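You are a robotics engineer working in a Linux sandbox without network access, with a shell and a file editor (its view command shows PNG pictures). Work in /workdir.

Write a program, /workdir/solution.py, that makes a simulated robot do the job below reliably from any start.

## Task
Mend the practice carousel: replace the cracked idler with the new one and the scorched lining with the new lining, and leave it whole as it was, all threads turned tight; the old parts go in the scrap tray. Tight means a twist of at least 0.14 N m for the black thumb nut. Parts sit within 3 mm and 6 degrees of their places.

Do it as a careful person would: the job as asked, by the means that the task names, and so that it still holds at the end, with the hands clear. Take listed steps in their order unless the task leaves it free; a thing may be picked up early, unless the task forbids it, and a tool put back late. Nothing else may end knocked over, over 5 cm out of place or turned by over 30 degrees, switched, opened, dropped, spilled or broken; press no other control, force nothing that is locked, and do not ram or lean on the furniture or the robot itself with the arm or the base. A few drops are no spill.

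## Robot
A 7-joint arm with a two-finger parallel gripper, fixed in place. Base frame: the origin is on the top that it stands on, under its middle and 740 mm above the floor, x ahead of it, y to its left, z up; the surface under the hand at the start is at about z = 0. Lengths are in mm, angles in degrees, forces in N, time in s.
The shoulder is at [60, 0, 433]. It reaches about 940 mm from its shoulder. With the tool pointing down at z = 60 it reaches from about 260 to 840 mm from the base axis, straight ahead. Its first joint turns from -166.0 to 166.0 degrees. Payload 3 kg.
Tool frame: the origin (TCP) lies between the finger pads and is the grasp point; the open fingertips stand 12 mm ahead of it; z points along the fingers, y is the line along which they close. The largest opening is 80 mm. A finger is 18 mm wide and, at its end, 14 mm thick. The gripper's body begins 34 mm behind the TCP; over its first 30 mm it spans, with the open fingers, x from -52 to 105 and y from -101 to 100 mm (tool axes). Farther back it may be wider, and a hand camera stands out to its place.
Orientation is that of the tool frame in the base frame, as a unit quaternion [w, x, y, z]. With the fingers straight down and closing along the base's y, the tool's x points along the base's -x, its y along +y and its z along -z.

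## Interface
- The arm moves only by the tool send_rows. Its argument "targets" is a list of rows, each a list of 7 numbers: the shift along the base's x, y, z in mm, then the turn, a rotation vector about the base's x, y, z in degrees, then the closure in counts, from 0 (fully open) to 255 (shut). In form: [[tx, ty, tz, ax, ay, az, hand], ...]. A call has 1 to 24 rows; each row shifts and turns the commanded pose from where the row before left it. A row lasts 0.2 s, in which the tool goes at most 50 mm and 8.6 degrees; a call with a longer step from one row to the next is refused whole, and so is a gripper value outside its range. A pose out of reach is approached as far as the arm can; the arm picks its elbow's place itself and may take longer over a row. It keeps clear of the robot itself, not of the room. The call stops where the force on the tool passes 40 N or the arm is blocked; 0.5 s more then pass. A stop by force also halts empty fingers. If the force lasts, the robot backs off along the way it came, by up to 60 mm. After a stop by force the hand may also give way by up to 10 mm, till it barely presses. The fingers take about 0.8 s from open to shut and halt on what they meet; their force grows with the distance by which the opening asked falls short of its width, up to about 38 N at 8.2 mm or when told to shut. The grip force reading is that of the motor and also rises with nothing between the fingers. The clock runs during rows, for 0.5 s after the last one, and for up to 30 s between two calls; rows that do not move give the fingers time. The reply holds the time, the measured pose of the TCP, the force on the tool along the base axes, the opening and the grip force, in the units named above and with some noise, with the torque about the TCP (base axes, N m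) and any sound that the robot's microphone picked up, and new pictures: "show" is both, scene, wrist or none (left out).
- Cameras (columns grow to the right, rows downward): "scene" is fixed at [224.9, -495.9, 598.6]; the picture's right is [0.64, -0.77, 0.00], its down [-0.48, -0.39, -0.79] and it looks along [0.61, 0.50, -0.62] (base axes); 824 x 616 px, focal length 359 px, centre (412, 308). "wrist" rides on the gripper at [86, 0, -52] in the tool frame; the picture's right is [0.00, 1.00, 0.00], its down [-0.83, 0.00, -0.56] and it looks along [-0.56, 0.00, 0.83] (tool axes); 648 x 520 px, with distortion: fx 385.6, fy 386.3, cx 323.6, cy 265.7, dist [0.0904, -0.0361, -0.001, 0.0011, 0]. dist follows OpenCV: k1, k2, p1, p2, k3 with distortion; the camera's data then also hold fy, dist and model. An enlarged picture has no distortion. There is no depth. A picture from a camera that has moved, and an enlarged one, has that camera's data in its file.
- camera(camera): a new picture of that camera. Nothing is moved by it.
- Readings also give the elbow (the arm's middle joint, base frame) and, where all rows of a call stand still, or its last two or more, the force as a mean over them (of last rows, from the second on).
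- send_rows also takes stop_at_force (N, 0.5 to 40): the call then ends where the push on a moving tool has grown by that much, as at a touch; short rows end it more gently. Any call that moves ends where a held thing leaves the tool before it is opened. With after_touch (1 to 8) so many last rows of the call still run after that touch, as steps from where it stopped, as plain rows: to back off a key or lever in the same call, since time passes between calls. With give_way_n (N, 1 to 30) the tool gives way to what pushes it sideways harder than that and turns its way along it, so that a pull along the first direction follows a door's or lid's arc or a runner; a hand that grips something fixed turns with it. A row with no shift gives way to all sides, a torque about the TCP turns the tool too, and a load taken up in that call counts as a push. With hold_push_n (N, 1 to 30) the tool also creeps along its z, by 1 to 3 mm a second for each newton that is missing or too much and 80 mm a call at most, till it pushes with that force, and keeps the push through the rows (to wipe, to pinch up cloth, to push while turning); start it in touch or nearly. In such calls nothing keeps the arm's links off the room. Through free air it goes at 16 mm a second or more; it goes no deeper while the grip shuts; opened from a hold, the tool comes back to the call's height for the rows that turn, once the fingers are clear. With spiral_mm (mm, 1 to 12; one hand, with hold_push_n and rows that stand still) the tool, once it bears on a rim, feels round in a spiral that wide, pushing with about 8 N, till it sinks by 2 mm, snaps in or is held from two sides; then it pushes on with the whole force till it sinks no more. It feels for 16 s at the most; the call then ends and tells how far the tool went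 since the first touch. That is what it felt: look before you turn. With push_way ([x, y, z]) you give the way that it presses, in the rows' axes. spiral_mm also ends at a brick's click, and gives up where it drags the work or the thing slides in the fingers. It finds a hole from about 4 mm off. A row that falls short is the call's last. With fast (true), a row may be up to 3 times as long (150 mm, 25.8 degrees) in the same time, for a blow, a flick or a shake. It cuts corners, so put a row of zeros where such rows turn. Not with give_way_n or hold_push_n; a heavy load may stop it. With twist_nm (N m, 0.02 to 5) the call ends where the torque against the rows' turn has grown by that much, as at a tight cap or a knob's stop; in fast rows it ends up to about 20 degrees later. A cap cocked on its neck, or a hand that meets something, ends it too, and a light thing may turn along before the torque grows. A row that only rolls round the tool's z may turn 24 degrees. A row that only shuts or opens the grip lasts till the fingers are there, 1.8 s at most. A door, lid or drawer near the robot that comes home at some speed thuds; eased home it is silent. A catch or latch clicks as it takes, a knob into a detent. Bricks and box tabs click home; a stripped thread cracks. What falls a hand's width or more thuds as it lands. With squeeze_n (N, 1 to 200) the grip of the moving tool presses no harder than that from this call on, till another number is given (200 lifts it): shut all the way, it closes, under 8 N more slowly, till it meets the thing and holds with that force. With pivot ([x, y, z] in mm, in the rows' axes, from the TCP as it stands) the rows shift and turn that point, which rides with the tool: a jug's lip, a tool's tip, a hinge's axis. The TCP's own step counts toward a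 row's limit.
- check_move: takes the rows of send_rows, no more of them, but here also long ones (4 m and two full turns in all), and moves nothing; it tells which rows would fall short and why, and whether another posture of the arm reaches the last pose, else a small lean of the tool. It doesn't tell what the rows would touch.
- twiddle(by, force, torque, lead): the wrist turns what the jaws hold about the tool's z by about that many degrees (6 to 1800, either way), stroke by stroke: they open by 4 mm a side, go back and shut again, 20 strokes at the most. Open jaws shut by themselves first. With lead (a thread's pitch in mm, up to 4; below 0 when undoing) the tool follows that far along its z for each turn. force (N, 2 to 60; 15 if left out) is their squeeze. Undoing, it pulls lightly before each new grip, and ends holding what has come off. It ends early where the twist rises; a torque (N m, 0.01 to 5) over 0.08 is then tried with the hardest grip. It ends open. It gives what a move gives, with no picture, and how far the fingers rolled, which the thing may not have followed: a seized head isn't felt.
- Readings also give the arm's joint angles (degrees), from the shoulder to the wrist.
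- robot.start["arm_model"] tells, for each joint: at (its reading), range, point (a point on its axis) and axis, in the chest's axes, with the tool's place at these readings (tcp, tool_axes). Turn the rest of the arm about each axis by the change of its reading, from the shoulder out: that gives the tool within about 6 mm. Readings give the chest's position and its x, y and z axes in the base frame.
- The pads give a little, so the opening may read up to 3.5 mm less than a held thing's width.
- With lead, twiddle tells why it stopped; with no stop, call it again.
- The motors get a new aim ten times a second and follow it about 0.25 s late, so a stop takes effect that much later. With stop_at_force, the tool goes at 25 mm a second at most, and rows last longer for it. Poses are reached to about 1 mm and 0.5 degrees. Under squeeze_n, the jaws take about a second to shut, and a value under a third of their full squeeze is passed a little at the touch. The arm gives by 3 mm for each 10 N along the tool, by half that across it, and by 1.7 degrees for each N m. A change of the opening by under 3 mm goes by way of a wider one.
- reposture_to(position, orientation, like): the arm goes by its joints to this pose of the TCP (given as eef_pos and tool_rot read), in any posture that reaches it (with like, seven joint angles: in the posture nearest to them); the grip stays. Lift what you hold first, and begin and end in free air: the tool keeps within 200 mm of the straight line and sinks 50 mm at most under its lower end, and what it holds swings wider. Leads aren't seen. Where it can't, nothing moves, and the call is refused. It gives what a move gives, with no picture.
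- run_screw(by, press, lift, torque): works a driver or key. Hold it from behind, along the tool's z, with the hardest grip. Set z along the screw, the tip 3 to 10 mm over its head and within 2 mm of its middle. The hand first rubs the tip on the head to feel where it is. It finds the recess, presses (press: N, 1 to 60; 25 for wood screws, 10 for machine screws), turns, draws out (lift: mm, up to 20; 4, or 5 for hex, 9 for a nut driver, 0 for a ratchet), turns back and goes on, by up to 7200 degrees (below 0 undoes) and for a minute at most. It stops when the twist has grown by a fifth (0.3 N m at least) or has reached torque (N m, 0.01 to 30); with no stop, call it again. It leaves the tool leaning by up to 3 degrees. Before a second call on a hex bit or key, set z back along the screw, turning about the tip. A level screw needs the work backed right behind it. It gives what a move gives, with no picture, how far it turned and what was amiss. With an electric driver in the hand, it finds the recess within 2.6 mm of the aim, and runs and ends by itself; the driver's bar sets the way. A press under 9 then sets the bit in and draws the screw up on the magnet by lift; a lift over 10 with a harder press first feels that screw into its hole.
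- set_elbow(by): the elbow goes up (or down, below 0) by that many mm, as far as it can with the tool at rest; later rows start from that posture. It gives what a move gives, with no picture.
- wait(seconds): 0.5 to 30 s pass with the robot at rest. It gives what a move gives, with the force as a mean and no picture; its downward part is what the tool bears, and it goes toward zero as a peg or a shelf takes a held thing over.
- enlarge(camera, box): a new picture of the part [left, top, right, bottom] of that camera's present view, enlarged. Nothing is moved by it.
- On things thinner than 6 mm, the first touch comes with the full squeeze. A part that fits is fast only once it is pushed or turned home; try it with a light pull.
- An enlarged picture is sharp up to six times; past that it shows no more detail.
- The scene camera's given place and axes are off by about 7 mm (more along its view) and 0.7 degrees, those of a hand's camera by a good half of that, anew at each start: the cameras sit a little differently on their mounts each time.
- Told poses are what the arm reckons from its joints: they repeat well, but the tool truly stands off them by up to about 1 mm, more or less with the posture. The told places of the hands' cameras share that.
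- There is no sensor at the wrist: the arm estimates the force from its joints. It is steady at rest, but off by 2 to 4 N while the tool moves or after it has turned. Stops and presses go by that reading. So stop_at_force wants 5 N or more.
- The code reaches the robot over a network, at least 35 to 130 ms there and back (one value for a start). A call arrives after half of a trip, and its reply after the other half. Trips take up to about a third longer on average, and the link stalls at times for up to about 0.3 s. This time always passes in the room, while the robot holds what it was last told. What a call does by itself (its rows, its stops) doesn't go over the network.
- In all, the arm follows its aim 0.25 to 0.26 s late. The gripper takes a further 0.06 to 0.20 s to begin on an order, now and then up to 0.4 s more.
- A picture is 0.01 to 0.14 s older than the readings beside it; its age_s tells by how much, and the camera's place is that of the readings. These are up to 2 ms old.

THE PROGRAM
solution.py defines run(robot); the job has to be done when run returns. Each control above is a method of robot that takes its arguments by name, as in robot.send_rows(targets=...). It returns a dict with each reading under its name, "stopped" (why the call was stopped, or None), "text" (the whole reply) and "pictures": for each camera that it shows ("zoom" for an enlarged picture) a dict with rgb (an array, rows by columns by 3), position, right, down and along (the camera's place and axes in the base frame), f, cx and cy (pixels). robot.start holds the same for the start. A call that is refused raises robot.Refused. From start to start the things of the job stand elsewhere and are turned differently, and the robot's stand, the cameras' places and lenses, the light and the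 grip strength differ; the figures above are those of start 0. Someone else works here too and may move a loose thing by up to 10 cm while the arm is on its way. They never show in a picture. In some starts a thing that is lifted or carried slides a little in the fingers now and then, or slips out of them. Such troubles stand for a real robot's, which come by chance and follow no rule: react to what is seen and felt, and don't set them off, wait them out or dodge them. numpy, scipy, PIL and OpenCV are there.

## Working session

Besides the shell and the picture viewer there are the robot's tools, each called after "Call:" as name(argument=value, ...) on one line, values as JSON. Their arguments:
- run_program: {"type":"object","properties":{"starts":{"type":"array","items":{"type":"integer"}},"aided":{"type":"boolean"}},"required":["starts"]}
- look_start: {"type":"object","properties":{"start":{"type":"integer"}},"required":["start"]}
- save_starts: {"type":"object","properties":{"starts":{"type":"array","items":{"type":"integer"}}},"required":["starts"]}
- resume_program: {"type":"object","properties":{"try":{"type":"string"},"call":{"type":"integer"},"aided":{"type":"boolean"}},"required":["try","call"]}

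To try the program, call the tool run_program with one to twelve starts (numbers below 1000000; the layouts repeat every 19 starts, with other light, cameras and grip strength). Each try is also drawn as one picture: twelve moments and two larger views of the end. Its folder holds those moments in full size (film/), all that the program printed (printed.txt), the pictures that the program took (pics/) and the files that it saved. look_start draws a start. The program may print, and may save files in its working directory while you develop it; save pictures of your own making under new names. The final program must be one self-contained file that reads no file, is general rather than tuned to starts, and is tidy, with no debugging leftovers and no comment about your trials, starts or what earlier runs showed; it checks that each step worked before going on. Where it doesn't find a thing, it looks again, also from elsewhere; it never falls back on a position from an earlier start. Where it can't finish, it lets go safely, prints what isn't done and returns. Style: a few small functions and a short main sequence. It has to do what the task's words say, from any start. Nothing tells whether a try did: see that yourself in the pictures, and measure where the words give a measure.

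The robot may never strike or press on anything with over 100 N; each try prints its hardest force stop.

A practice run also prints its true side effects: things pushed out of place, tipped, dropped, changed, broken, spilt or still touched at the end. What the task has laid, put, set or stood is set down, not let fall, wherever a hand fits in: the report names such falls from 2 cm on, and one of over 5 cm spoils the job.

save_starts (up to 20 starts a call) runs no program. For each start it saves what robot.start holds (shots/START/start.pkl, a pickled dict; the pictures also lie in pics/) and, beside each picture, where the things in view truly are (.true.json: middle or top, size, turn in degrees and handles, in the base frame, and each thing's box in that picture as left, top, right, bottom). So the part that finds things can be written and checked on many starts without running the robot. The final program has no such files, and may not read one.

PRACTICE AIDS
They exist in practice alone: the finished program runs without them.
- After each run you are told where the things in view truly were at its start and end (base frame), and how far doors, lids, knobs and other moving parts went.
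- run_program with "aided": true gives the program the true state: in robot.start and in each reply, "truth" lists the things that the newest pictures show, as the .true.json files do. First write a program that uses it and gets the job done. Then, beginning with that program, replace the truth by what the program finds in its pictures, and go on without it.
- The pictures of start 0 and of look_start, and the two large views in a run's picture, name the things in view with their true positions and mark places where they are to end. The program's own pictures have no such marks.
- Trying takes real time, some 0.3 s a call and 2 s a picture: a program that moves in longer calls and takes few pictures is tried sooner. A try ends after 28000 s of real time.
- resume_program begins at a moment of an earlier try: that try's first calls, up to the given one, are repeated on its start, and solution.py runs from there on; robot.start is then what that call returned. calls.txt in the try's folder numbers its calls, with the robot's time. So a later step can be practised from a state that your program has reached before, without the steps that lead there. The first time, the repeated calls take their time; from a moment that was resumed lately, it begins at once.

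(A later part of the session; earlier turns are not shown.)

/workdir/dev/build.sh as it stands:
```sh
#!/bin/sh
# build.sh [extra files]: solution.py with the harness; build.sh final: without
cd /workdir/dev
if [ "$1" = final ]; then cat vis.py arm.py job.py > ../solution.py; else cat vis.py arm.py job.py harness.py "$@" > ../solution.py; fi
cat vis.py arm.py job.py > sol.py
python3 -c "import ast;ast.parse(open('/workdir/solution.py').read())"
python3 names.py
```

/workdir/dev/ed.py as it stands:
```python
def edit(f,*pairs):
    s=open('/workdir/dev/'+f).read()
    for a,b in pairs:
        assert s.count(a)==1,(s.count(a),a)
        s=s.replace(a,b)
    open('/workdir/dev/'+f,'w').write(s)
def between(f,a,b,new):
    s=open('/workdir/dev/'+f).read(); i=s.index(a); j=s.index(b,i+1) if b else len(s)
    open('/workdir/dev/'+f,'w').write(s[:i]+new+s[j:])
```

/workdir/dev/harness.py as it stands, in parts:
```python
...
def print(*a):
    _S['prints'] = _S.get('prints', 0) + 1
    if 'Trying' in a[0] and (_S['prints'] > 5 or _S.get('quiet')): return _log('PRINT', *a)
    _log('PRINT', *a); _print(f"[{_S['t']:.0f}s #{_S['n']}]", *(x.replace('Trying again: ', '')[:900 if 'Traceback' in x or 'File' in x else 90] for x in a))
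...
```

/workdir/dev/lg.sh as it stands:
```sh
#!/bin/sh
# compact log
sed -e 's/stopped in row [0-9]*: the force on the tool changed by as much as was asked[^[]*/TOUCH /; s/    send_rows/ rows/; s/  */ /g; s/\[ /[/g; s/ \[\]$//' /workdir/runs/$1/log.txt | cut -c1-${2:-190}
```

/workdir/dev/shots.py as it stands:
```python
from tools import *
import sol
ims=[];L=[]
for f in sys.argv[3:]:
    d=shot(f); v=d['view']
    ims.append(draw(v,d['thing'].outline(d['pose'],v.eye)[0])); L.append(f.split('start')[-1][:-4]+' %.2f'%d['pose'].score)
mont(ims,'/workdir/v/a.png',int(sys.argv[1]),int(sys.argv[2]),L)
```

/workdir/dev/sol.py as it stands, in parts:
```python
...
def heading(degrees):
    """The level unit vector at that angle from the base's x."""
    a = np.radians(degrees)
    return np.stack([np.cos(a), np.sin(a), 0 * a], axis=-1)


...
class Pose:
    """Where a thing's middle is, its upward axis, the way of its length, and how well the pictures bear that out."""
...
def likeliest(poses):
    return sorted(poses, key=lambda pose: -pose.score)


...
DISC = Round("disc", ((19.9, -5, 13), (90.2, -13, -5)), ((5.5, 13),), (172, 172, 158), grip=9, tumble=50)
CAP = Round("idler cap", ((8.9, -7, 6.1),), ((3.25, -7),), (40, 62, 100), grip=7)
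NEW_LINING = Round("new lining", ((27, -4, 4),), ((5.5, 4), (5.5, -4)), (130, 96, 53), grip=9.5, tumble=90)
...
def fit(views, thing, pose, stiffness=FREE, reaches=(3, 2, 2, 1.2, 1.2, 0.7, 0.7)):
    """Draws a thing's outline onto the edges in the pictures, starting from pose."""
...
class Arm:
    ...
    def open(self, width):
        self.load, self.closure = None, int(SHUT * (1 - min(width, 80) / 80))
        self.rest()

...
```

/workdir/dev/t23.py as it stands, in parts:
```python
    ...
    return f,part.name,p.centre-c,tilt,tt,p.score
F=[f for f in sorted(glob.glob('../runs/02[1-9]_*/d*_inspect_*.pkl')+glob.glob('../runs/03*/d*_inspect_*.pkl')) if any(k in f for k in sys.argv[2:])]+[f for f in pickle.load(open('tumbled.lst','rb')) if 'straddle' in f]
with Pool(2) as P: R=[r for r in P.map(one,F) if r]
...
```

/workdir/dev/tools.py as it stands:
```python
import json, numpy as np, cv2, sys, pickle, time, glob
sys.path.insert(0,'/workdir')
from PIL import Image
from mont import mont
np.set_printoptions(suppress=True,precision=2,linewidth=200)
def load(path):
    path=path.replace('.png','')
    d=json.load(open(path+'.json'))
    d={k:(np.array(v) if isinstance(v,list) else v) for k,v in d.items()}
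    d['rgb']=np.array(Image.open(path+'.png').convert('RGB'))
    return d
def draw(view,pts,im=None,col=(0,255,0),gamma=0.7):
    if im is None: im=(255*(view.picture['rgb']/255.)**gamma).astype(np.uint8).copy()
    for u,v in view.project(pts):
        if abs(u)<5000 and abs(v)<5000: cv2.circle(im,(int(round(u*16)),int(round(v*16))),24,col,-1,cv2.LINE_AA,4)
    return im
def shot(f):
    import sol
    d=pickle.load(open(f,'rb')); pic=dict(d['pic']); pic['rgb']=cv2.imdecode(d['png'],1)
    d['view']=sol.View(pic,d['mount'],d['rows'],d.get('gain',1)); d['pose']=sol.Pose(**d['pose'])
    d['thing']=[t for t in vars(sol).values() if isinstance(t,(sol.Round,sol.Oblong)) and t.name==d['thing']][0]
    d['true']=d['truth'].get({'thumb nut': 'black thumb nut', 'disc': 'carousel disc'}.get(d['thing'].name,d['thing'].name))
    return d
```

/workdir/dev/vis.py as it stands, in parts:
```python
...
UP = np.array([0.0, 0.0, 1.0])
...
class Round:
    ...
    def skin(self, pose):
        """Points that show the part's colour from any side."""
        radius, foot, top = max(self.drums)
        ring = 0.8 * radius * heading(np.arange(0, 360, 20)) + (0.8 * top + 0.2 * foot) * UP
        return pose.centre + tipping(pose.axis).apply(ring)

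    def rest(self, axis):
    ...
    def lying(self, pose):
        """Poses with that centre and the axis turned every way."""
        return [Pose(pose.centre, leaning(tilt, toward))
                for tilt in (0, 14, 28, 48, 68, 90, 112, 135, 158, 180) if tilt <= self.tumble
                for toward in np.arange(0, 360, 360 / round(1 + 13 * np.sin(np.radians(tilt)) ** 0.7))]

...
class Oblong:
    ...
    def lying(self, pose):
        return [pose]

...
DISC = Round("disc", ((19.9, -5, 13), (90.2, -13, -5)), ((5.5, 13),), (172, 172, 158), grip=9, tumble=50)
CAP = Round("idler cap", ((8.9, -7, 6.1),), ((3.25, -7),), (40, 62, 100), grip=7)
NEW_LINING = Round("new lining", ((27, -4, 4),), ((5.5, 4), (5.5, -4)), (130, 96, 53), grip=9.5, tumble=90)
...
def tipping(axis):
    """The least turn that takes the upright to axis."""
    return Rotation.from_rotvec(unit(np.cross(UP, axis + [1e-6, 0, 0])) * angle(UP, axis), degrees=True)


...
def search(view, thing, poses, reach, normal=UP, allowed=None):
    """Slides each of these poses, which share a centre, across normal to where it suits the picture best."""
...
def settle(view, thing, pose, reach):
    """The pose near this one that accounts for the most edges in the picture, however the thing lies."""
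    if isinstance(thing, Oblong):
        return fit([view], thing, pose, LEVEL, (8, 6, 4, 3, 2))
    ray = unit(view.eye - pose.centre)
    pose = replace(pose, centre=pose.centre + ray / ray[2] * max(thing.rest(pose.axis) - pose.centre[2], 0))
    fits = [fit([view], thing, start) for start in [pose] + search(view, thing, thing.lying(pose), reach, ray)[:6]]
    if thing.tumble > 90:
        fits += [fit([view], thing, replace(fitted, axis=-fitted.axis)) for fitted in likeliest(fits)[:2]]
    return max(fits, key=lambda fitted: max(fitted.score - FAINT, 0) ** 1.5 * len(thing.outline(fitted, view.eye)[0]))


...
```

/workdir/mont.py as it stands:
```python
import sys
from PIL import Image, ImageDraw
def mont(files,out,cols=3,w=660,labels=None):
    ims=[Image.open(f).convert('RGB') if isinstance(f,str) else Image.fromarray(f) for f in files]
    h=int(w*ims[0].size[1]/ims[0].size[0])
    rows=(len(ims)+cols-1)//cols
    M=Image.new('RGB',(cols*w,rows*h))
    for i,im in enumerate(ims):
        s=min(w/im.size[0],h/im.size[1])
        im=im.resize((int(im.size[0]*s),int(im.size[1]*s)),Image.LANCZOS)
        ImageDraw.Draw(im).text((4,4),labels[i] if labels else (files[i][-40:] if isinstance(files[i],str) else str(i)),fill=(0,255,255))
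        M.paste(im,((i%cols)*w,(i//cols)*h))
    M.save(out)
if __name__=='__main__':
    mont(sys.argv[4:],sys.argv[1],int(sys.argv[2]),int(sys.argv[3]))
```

View /workdir/v/a.png

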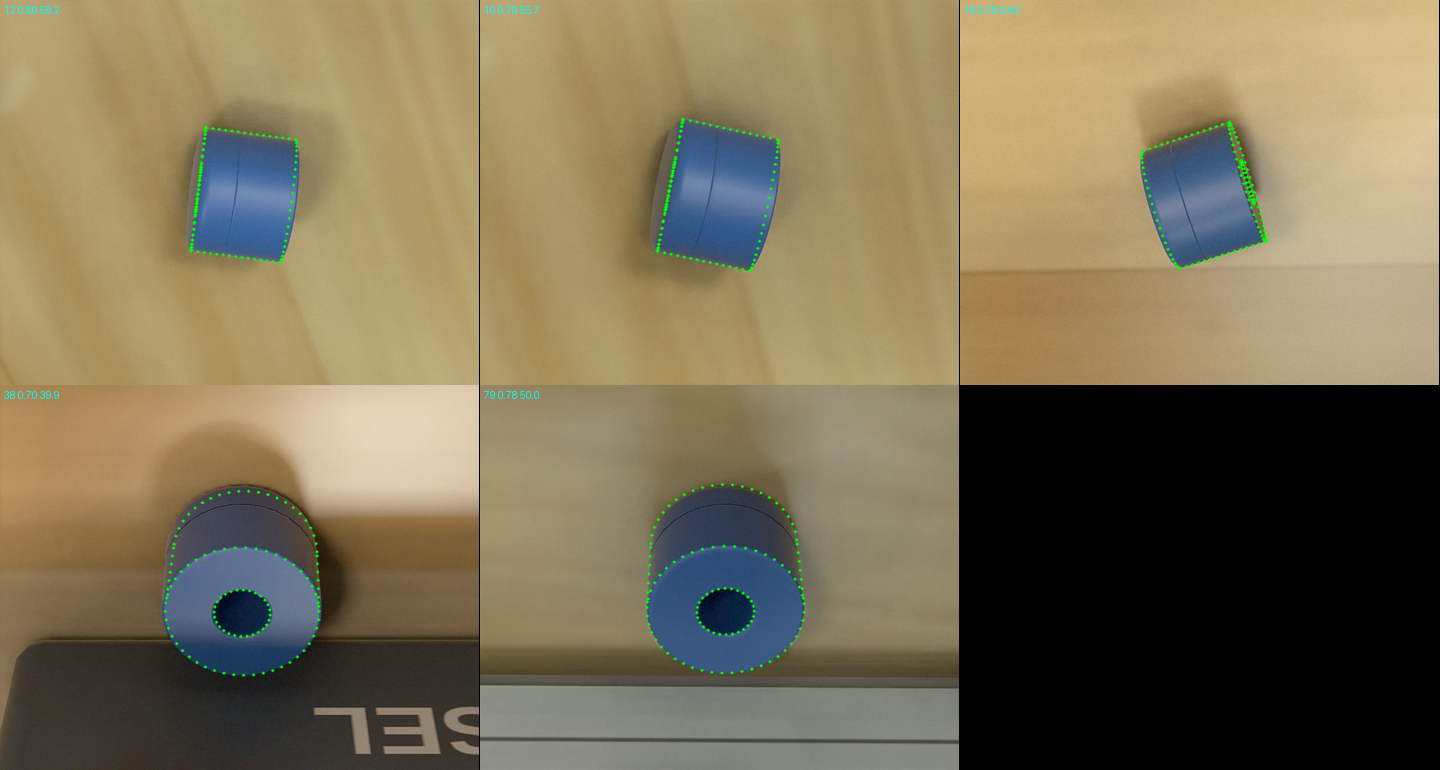

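```bash
cd /workdir/dev && cat > t22.py <<'E'
from tools import *
from sol import *
F=pickle.load(open('tumbled.lst','rb'))
D=[shot(f) for f in F if 'held' not in f]
D=[d for d in D if d['thing'].name=='idler cap' and d['true']['tilt']>170]
for d in D:
    c=np.array(d['true']['centre'],float)
    d['up']=likeliest(fit([d['view']],CAP,Pose(c+o)) for o in [np.zeros(3),*(1.5*heading(np.arange(0,360,90.)))])[0]
print(np.array([d['up'].score for d in D]))
for r in (3.0,3.1,3.2,3.3):
  for z in (-7,-6.85,-6.7):
    part=replace(CAP,rings=((r,z),))
    print(r,z,np.array([fit([d['view']],part,Pose(d['up'].centre-0.9*d['up'].axis,-d['up'].axis),reaches=(1,.7,.7)).score for d in D]))
E
python3 t22.py
```

```text
[0.94 0.95 0.93 0.95 0.93 0.92 0.95 0.92 0.93 0.94 0.94 0.9 ]
3.0 -7 [0.86 0.7  0.85 0.72 0.92 0.88 0.89 0.66 0.93 0.77 0.92 0.67]
3.0 -6.85 [0.87 0.69 0.87 0.73 0.93 0.88 0.93 0.65 0.93 0.79 0.93 0.71]
3.0 -6.7 [0.87 0.74 0.92 0.74 0.91 0.84 0.89 0.65 0.92 0.77 0.92 0.68]
3.1 -7 [0.87 0.75 0.88 0.76 0.94 0.89 0.93 0.65 0.94 0.78 0.93 0.72]
3.1 -6.85 [0.9  0.75 0.89 0.77 0.93 0.83 0.89 0.65 0.94 0.75 0.93 0.72]
3.1 -6.7 [0.9  0.75 0.93 0.74 0.92 0.84 0.89 0.65 0.94 0.79 0.93 0.71]
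3.2 -7 [0.9  0.66 0.93 0.78 0.93 0.87 0.92 0.7  0.94 0.79 0.93 0.66]
3.2 -6.85 [0.88 0.75 0.89 0.77 0.92 0.88 0.9  0.7  0.94 0.74 0.93 0.66]
3.2 -6.7 [0.88 0.75 0.89 0.73 0.93 0.88 0.93 0.7  0.94 0.78 0.94 0.66]
3.3 -7 [0.9  0.71 0.89 0.74 0.94 0.9  0.89 0.65 0.95 0.78 0.93 0.66]
3.3 -6.85 [0.88 0.75 0.91 0.74 0.94 0.85 0.89 0.65 0.94 0.74 0.89 0.67]
3.3 -6.7 [0.88 0.75 0.89 0.73 0.94 0.89 0.89 0.65 0.94 0.78 0.89 0.66]
```

```bash
cd /workdir/dev && python3 - <<'E'
from ed import *
edit('vis.py',
('''        ring = 0.8 * radius * heading(np.arange(0, 360, 20)) + (0.8 * top + 0.2 * foot) * UP
        return pose.centre + tipping(pose.axis).apply(ring)
''','''        height = (top + foot) / 2 + 0.3 * (top - foot) * pose.axis[2]
        return pose.centre + tipping(pose.axis).apply(0.8 * radius * heading(np.arange(0, 360, 20)) + height * UP)
'''),
('((3.25, -7),)','((3.2, -6.85),)'),
('''    fits = [fit([view], thing, start) for start in [pose] + search(view, thing, thing.lying(pose), reach, ray)[:6]]
    if thing.tumble > 90:
        fits += [fit([view], thing, replace(fitted, axis=-fitted.axis)) for fitted in likeliest(fits)[:2]]
''','''    fits = [fit([view], thing, start) for start in [pose] + search(view, thing, thing.lying(pose), reach, ray)[:24]]
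    if thing.tumble > 90:
        fits += [fit([view], thing, replace(fitted, axis=-fitted.axis)) for fitted in likeliest(fits)[:3]]
'''))
E
./build.sh; export OMP_NUM_THREADS=1; python3 t22.py | grep -e '^\[' -e '^3.2'; time python3 t23.py sol nut idler lining
```

```text
unused: [] long: [] lines 997
[0.94 0.95 0.93 0.95 0.93 0.92 0.95 0.92 0.93 0.94 0.94 0.9 ]
3.2 -7 [0.94 0.96 0.94 0.95 0.93 0.92 0.94 0.92 0.94 0.94 0.93 0.91]
3.2 -6.85 [0.94 0.96 0.94 0.95 0.92 0.92 0.94 0.92 0.94 0.94 0.93 0.91]
3.2 -6.7 [0.94 0.96 0.94 0.95 0.93 0.93 0.95 0.92 0.94 0.95 0.94 0.92]
new lining 28 err [-0.37  0.21 -0.19] z5/95 [-0.52  0.06] tilt [0.36 0.5 ] score [0.77 0.79 0.86]
scorched lining 43 err [ 0.07  1.19 -0.79] z5/95 [-2.3  -0.05] tilt [0.41 0.63] score [0.71 0.73 0.8 ]
new idler 78 err [ 0.67 -0.2  -0.16] z5/95 [-5.25  0.17] tilt [ 0.26 14.45] score [0.24 0.26 0.96]
idler cap 132 err [-0.31  0.87 -0.44] z5/95 [-3.02  1.52] tilt [3.35 5.08] score [0.51 0.77 0.94]
thumb nut 106 err [ 0.05 -0.21  0.01] z5/95 [-1.46  1.31] tilt [1.21 5.43] score [0.59 0.62 0.67]
cracked idler 70 err [-0.07  0.73 -0.4 ] z5/95 [-0.85  0.06] tilt [0.3  0.57] score [0.82 0.85 0.88]
022_start27/d036_404_inspect_idler_cap.pkl [0.2  1.31 1.5 ] 96 86 0.74
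022_start27/d037_416_inspect_idler_cap.pkl [-0.46  1.38 -0.39] 97 86 0.75
022_start27/d038_429_inspect_idler_cap.pkl [-0.04  1.16  0.38] 97 86 0.75
022_start27/d039_441_inspect_idler_cap.pkl [0.1  1.17 1.56] 96 86 0.75
024_start12/d036_394_inspect_idler_cap.pkl [ -3.41  10.87 -14.11] 75 90 0.56
024_start12/d037_400_inspect_idler_cap.pkl [ -2.8    7.46 -13.  ] 4 90 0.51
024_start9/d029_292_inspect_new_idler.pkl [ 1.63 -2.89 -5.81] 48 33 0.26
024_start9/d040_411_inspect_new_idler.pkl [ 1.55 -3.65 -4.6 ] 49 33 0.24
024_start9/d041_424_inspect_new_idler.pkl [ 2.09 -3.84 -3.69] 49 33 0.26
024_start9/d042_435_inspect_new_idler.pkl [ 1.78 -3.2  -5.24] 50 33 0.26
024_start9/d043_447_inspect_new_idler.pkl [ 2.18 -2.15 -5.07] 47 33 0.26
024_start9/d044_459_inspect_new_idler.pkl [ 2.16 -2.09 -5.13] 47 33 0.27
024_start9/d045_471_inspect_new_idler.pkl [ 2.08 -4.11 -2.77] 48 33 0.24
024_start9/d046_483_inspect_new_idler.pkl [ 1.82 -3.69 -4.9 ] 51 33 0.28
024_start9/d047_496_inspect_new_idler.pkl [ 2.29 -2.17 -5.6 ] 48 33 0.26
024_start9/d048_508_inspect_new_idler.pkl [ 1.92 -3.76 -3.96] 49 33 0.24
024_start9/d049_519_inspect_new_idler.pkl [ 2.4  -2.6  -3.77] 47 33 0.26
024_start9/d050_531_inspect_new_idler.pkl [ 2.27 -2.07 -5.76] 47 33 0.25
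024_start9/d051_544_inspect_new_idler.pkl [ 1.93 -2.37 -4.94] 47 33 0.27
024_start9/d052_557_inspect_new_idler.pkl [ 2.31 -1.89 -5.3 ] 47 33 0.26
real	3m8.870s
user	5m52.216s
sys	0m0.236s
```

```bash
cd /workdir/dev && ./lg.sh 024_start12 260 | sed -n '/#385/,$p' | head -24; echo; ./lg.sh 024_start28 260 | sed -n '/#67/,$p' | grep -v '^ *[0-9.]* #[0-9]* inspect' | head -22; grep -h -m1 -A3 'out of reach' ../runs/024_start28/calls.txt | cut -c1-300
```

```text
 775.7 #385 straddle idler cap [428.2 20.1 9.4] tilt 90.3 sc 0.88 | err [-0.8 0.1 0.4] ttilt 90 tcp [428.1 19.9 24.2]
 777.0 #386 rows [429.1 19.6 29.7] w 0.0 F [-0.9, 0.3, 0.5] stopped in row 1: the force on the tool passed its limit at 40 N (the readings are from after the stop); the commanded pose is now the measured one
 779.8 #389 PRINT Trying again: the fingers didn't close round the idler cap.
 785.2 #394 inspect idler cap [428.2 20.1 9.4] -> [426.0 31.6 -4.9] tilt 26.3 sc 0.53 | err [-3.0 11.6 -13.9] ttilt 90 1.0s
 787.2 #396 cands idler cap ['[424.2 16.3 24.1] tilt 8.6 sc 0.68 | err [-4.8 -3.7 15.1] ttilt 90'] 1.6s
 790.6 #400 inspect idler cap [424.2 16.3 24.1] -> [425.3 24.2 12.2] tilt 87.7 sc 0.83 | err [-3.7 4.2 3.2] ttilt 90 1.0s
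 790.6 #400 roomiest idler cap [425.3 24.2 12.2] 19 0 17.6 0.0s
 807.1 #410 straddle idler cap [425.4 25.8 9.3] tilt 88.8 sc 0.85 | err [-3.6 5.8 0.3] ttilt 90 tcp [425.4 26.1 17.2]
 808.9 #412 grip idler cap [425.4 26.1 17.2] 16.2 44.0 [2.0 42.0 9.0 147.0 36.0 -11.0 -46.0]
 810.5 #413 roomiest idler cap [691.4 136.8 7.0] 192 30 4.5 0.0s
 827.9 #418 rows [696.1 137.7 18.0] w 16.2 F [-0.8, -0.1, 1.3] TOUCH
 828.9 #419 PARK idler cap [696.0 137.7 17.9] hold [0.1 -0.3 7.9]
 828.9 #419 MOUNT idler cap [696.0 137.7 17.9] hold [0.1 -0.3 7.9]
 835.9 #424 inspect idler cap [691.4 136.8 7.0] -> [686.7 133.7 12.0] tilt 86.2 sc 0.83 | err [257.7 113.7 3.0] ttilt 90 1.1s
 835.9 #424 roomiest idler cap [686.7 133.7 12.0] 12 0 10.9 0.0s
 854.5 #436 straddle idler cap [686.6 134.9 9.4] tilt 85.6 sc 0.68 | err [257.6 114.9 0.4] ttilt 90 tcp [686.9 134.6 16.4]
 856.5 #438 grip idler cap [686.8 134.6 16.2] 16.6 44.1 [29.0 60.0 -16.0 95.0 30.0 29.0 -18.0]
 858.0 #439 roomiest idler cap [691.4 -71.2 7.0] -6 50 6.2 0.0s
 862.8 #441 rows [694.4 -44.8 148.8] w 16.6 F [-0.3, 0.6, 1.5] ['out of reach, approached as far as the arm can: row 8 (row 8: the arm is stretched; short by 5.0 mm and 1.0 degrees)']
 862.8 #441 PRINT Trying again: the arm didn't get to [697.0 -72.0 148.0]: out of reach.
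 862.8 #441 roomiest idler cap [691.4 -71.2 7.0] -6 50 6.2 0.0s
 863.7 #442 rows [693.7 -46.1 148.1] w 16.6 F [-0.9, 0.7, 0.0] ['out of reach, approached as far as the arm can: row 1 (row 1: the arm is stretched; short by 12.0 mm and 3.0 degrees)']
 863.7 #442 PRINT Trying again: the arm didn't get to [697.0 -72.0 148.0]: out of reach.
 863.7 #442 roomiest idler cap [691.4 -71.2 7.0] -6 50 6.2 0.0s

 303.5 #67 rows [444.2 252.3 158.9] w 0.0 F [2.0, 1.8, 1.9] ['heard: thud']
 303.5 #67 PRINT Trying again: the thumb nut slipped out of the fingers.
 308.5 #74 cands thumb nut ['[441.7 272.4 7.8] tilt 6.3 sc 0.52 | err [871.7 239.4 731.8] ttilt 90', '[467.2 206.0 43.0] tilt 46.1 sc 0.28 | err [897.2 173.0 767.0] ttilt 90'] 1.9s
 330.6 #90 cands thumb nut ['[438.6 280.7 -1.7] tilt 17.5 sc 0.52 | err [868.6 247.7 722.3] ttilt 90', '[419.9 449.2 75.2] tilt 46.4 sc 0.38 | err [849.9 416.2 799.2] ttilt 90', '[442.1 207.5 81.5] tilt 35.0 sc 0.33 | err [872.1 174.5 805.5] ttilt 90'] 5.4s
 369.8 #116 cands thumb nut ['[663.0 277.9 8.4] tilt 14.2 sc 0.62 | err [1093.0 244.9 732.4] ttilt 90', '[452.5 437.7 90.8] tilt 106.1 sc 0.46 | err [882.5 404.7 814.8] ttilt 90', '[430.6 474.3 50.7] tilt 46.5 sc 0.45 | err [860.6 441.3 774.7] ttilt 90'] 6.7s
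 411.2 #144 cands thumb nut ['[461.7 200.2 14.0] tilt 50.8 sc 0.41 | err [891.7 167.2 738.0] ttilt 90', '[475.3 120.6 77.1] tilt 1.3 sc 0.37 | err [905.3 87.6 801.1] ttilt 90'] 4.3s
 446.8 #168 cands thumb nut ['[440.3 280.6 4.2] tilt 31.6 sc 0.61 | err [870.3 247.6 728.2] ttilt 90'] 4.2s
 479.9 #187 cands thumb nut ['[79.8 -272.1 4.6] tilt 5.1 sc 0.31 | err [509.8 -305.1 728.6] ttilt 90', '[28.0 -300.3 74.0] tilt 50.2 sc 0.29 | err [458.0 -333.3 798.0] ttilt 90', '[28.5 -239.6 28.0] tilt 2.9 sc 0.28 | err [458.5 -272.6 752.0] ttilt 90'] 4.0s
 498.7 #201 rows [81.0 -187.4 148.1] w 0.0 F [-0.5, -1.2, 2.2] ["out of reach, approached as far as the arm can: row 4 (row 4: the arm would meet the robot's body; short by 29.0 mm and 4.0 degrees)"]
 498.7 #201 PRINT Trying again: the arm didn't get to [440.0 273.0 148.0]: out of reach.
 503.7 #208 cands thumb nut ['[121.0 -127.4 77.5] tilt 135.0 sc 0.42 | err [551.0 -160.4 801.5] ttilt 90'] 1.9s
 551.4 #233 rows [89.4 -278.4 267.9] w 0.0 F [0.2, 1.5, 1.0] ["out of reach, approached as far as the arm can: row 22 (row 22: the arm would meet the robot's body; short by 6.0 mm and 3.0 degrees)"]
 551.4 #233 PRINT Trying again: the arm didn't get to [89.0 -258.0 260.0]: out of reach.
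 553.7 #234 rows [90.1 -278.7 183.5] w 0.0 F [-0.6, -0.1, 1.6] ["out of reach, approached as far as the arm can: row 9 (row 9: the arm would meet the robot's body; short by 11.0 mm and 8.0 degrees)"]
 553.7 #234 PRINT Trying again: the arm didn't get to [89.0 -278.0 148.0]: out of reach.
 554.5 #235 rows [90.2 -278.7 183.6] w 0.0 F [-0.7, -0.2, 1.6] ["out of reach, approached as far as the arm can: row 1 (row 1: the arm would meet the robot's body; short by 9.0 mm and 6.0 degrees)"]
 554.5 #235 PRINT Trying again: the arm didn't get to [90.0 -279.0 148.0]: out of reach.
 555.2 #236 rows [90.1 -278.7 183.6] w 0.0 F [-0.7, -0.2, 1.6] ["out of reach, approached as far as the arm can: row 1 (row 1: the arm would meet the robot's body; short by 9.0 mm and 6.0 degrees)"]
 555.2 #236 PRINT Trying again: the arm didn't get to [90.0 -279.0 148.0]: out of reach.
 556.0 #237 rows [90.1 -278.7 183.6] w 0.0 F [-0.8, -0.2, 1.7] ["out of reach, approached as far as the arm can: row 1 (row 1: the arm would meet the robot's body; short by 9.0 mm and 6.0 degrees)"]
 556.0 #237 PRINT Trying again: the arm didn't get to [90.0 -279.0 148.0]: out of reach.
 556.7 #238 rows [90.1 -278.7 183.6] w 0.0 F [-0.8, -0.2, 1.6] ["out of reach, approached as far as the arm can: row 1 (row 1: the arm would meet the robot's body; short by 9.0 mm and 6.0 degrees)"]
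```

```bash
cd /workdir/dev && ./lg.sh 024_start54 200 | sed -n '/#14[0-9] /,/#19[0-9] /p' | head -24;  ./lg.sh 024_start54 400 | grep explored; ./lg.sh 024_start44 220 | grep -B6 -A3 "didn't get to"
```

```text
 419.8 #145 straddle scorched lining [451.0 279.5 69.2] tilt 0.0 sc 0.73 | err [1.0 -0.5 0.2] ttilt 0 tcp [450.8 280.1 78.8]
 422.3 #147 grip scorched lining [450.8 280.1 78.8] 53.0 36.1 [31.0 34.0 3.0 136.0 -8.0 10.0 42.0]
 426.1 #149 INJECT scorched lining
 430.2 #150 rows [658.5 338.7 189.2] w 0.0 F [0.3, 2.2, -2.0] ['heard: thud']
 430.2 #150 PRINT Trying again: the scorched lining slipped out of the fingers.
 434.0 #153 inspect scorched lining [658.5 338.7 4.0] -> [659.1 337.0 5.1] tilt 7.6 sc 0.03 | err [38.1 10.0 -19.9] ttilt 55 0.6s
 435.5 #155 cands scorched lining ['[580.4 309.2 63.4] tilt 49.2 sc 0.37 | err [-40.6 -17.8 38.4] ttilt 55', '[530.8 260.1 3.4] tilt 49.7 sc 0.26 | err [-90.2 -66.9 -21.6] ttilt 55'] 2.1s
 441.4 #161 inspect scorched lining [580.4 309.2 63.4] -> [560.5 305.7 62.9] tilt 85.5 sc 0.29 | err [-60.5 -21.3 37.9] ttilt 55 1.1s
 461.5 #174 cands scorched lining ['[622.4 326.1 22.7] tilt 55.8 sc 0.88 | err [1.4 -0.9 -2.3] ttilt 55', '[458.7 265.9 28.5] tilt 69.6 sc 0.46 | err [-162.3 -61.1 3.5] ttilt 55'] 4.3s
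 470.5 #179 inspect scorched lining [622.4 326.1 22.7] -> [622.2 326.2 24.2] tilt 55.5 sc 0.79 | err [1.2 -0.8 -0.8] ttilt 55 1.0s
 474.4 #183 inspect scrap tray [622.6 325.2 15.0] -> [622.2 326.5 15.0] tilt 0.0 sc 0.04 | err [-97.8 -33.5 0.0] ttilt 0 0.0s
 475.3 #185 cands scrap tray ['[700.9 356.5 15.0] tilt 0.0 sc 0.58 | err [-19.1 -3.5 0.0] ttilt 0'] 0.7s
 480.4 #189 inspect scrap tray [700.9 356.5 15.0] -> [697.6 359.0 15.0] tilt 0.0 sc 0.74 | err [-22.4 -1.0 -0.0] ttilt 0 0.0s
 484.4 #193 inspect idler cap [495.9 279.2 61.0] -> [496.2 280.3 59.8] tilt 3.8 sc 0.95 | err [1.2 0.3 -1.2] ttilt 0 0.9s
 67.4 #47 explored 33s [2.9 -1.0 -5.7 0.1 -0.1 -0.1] [0.82, 0.84, 0.89] [451.0 279.5 0.0] [('scrap tray', [720.0, 358.0, 15.0], 0, 0.94), ('base', [451.0, 280.0, 0.0], 0, 0.0), ('idler cap', [496.0, 279.0, 61.0], 0, 0.0), ('new idler', [678.0, 222.0, 8.0], 1, 0.95), ('new lining', [646.0, 147.0, 11.0], 0, 0.89), ('spares board', [676.0, 165.0, 3.0], 28, 0.82)]
 396.2 #127 inspect disc [608.1 43.1 21.8] -> [608.1 43.1 21.3] tilt 5.2 sc 0.90 | err [1.1 1.1 0.3] ttilt 5 0.3s
 396.2 #127 roomiest disc [608.1 43.1 21.3] -1 0 0.1 0.0s
 414.3 #139 straddle disc [608.1 43.1 21.5] tilt 5.0 sc 0.88 | err [0.1 1.1 0.5] ttilt 5 tcp [607.9 43.1 30.7]
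 416.6 #141 grip disc [608.2 43.0 30.9] 39.7 39.3 [-2.0 47.0 5.0 118.0 -15.0 15.0 16.0]
 418.7 #142 PRINT Trying again: the disc slipped out of the fingers.
 419.6 #143 rows [607.7 42.7 50.8] w 0.0 F [-0.9, 0.5, 1.0] stopped in row 1: the held thing left the tool; the commanded pose is now the measured one
 419.6 #143 PRINT Trying again: the arm didn't get to [608.0 43.0 148.0]: stopped in row 1: the held thing left the tool; the commanded pose is now the measured one.
 426.3 #148 inspect disc [607.7 42.7 13.0] -> [608.9 44.3 21.6] tilt 5.4 sc 0.90 | err [0.9 1.3 0.6] ttilt 5 0.3s
 426.3 #148 roomiest disc [608.9 44.3 21.6] 0 0 0.1 0.0s
 444.1 #160 straddle disc [608.9 44.3 21.4] tilt 5.0 sc 0.89 | err [0.9 0.3 0.4] ttilt 5 tcp [609.1 44.2 30.7]
```

```bash
cd /workdir/dev && grep -h 'inspect scrap tray' ../runs/02*/log.txt | sed 's/.*sc \([0-9.]*\) | err\(.*\) ttilt.*/\1/' | sort -n | uniq -c | tr '\n' ' ' | sed 's/  */ /g'; echo; grep -h 'inspect disc' ../runs/02*/log.txt | sed 's/.* sc \([0-9.]*\) | err\(.*\) ttilt.*/\1/' | sort -n | uniq -c | tr '\n' ' '| sed 's/  */ /g'; python3 shots.py 3 480 ../runs/024_start54/d*189*tray.pkl $(ls ../runs/023_start0/d*tray.pkl | head -1) $(ls ../runs/023_start1/d*tray.pkl | head -1)  $(ls ../runs/023_start1/d*inspect_disc.pkl | head -2) $(ls ../runs/024_start38/d*tray.pkl | tail -1)
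```

```text
 1 0.01 1 0.02 1 0.04 1 0.12 1 0.23 1 0.24 1 0.53 2 0.67 3 0.68 1 0.69 2 0.70 3 0.71 1 0.72 1 0.73 3 0.74 2 0.75 1 0.76 1 0.77 2 0.79 1 0.80 2 0.81 1 0.82 1 0.83 1 0.84 3 0.86 1 0.87 3 0.88 1 0.89 1 0.90 4 0.91 6 0.92 14 0.93 13 0.94 15 0.95 37 0.96 14 0.97 
 1 0.02 1 0.21 1 0.81 1 0.82 1 0.83 3 0.84 7 0.85 7 0.86 12 0.87 9 0.88 16 0.89 8 0.90 3 0.91 4 0.92 3 0.93 2 0.94 
```

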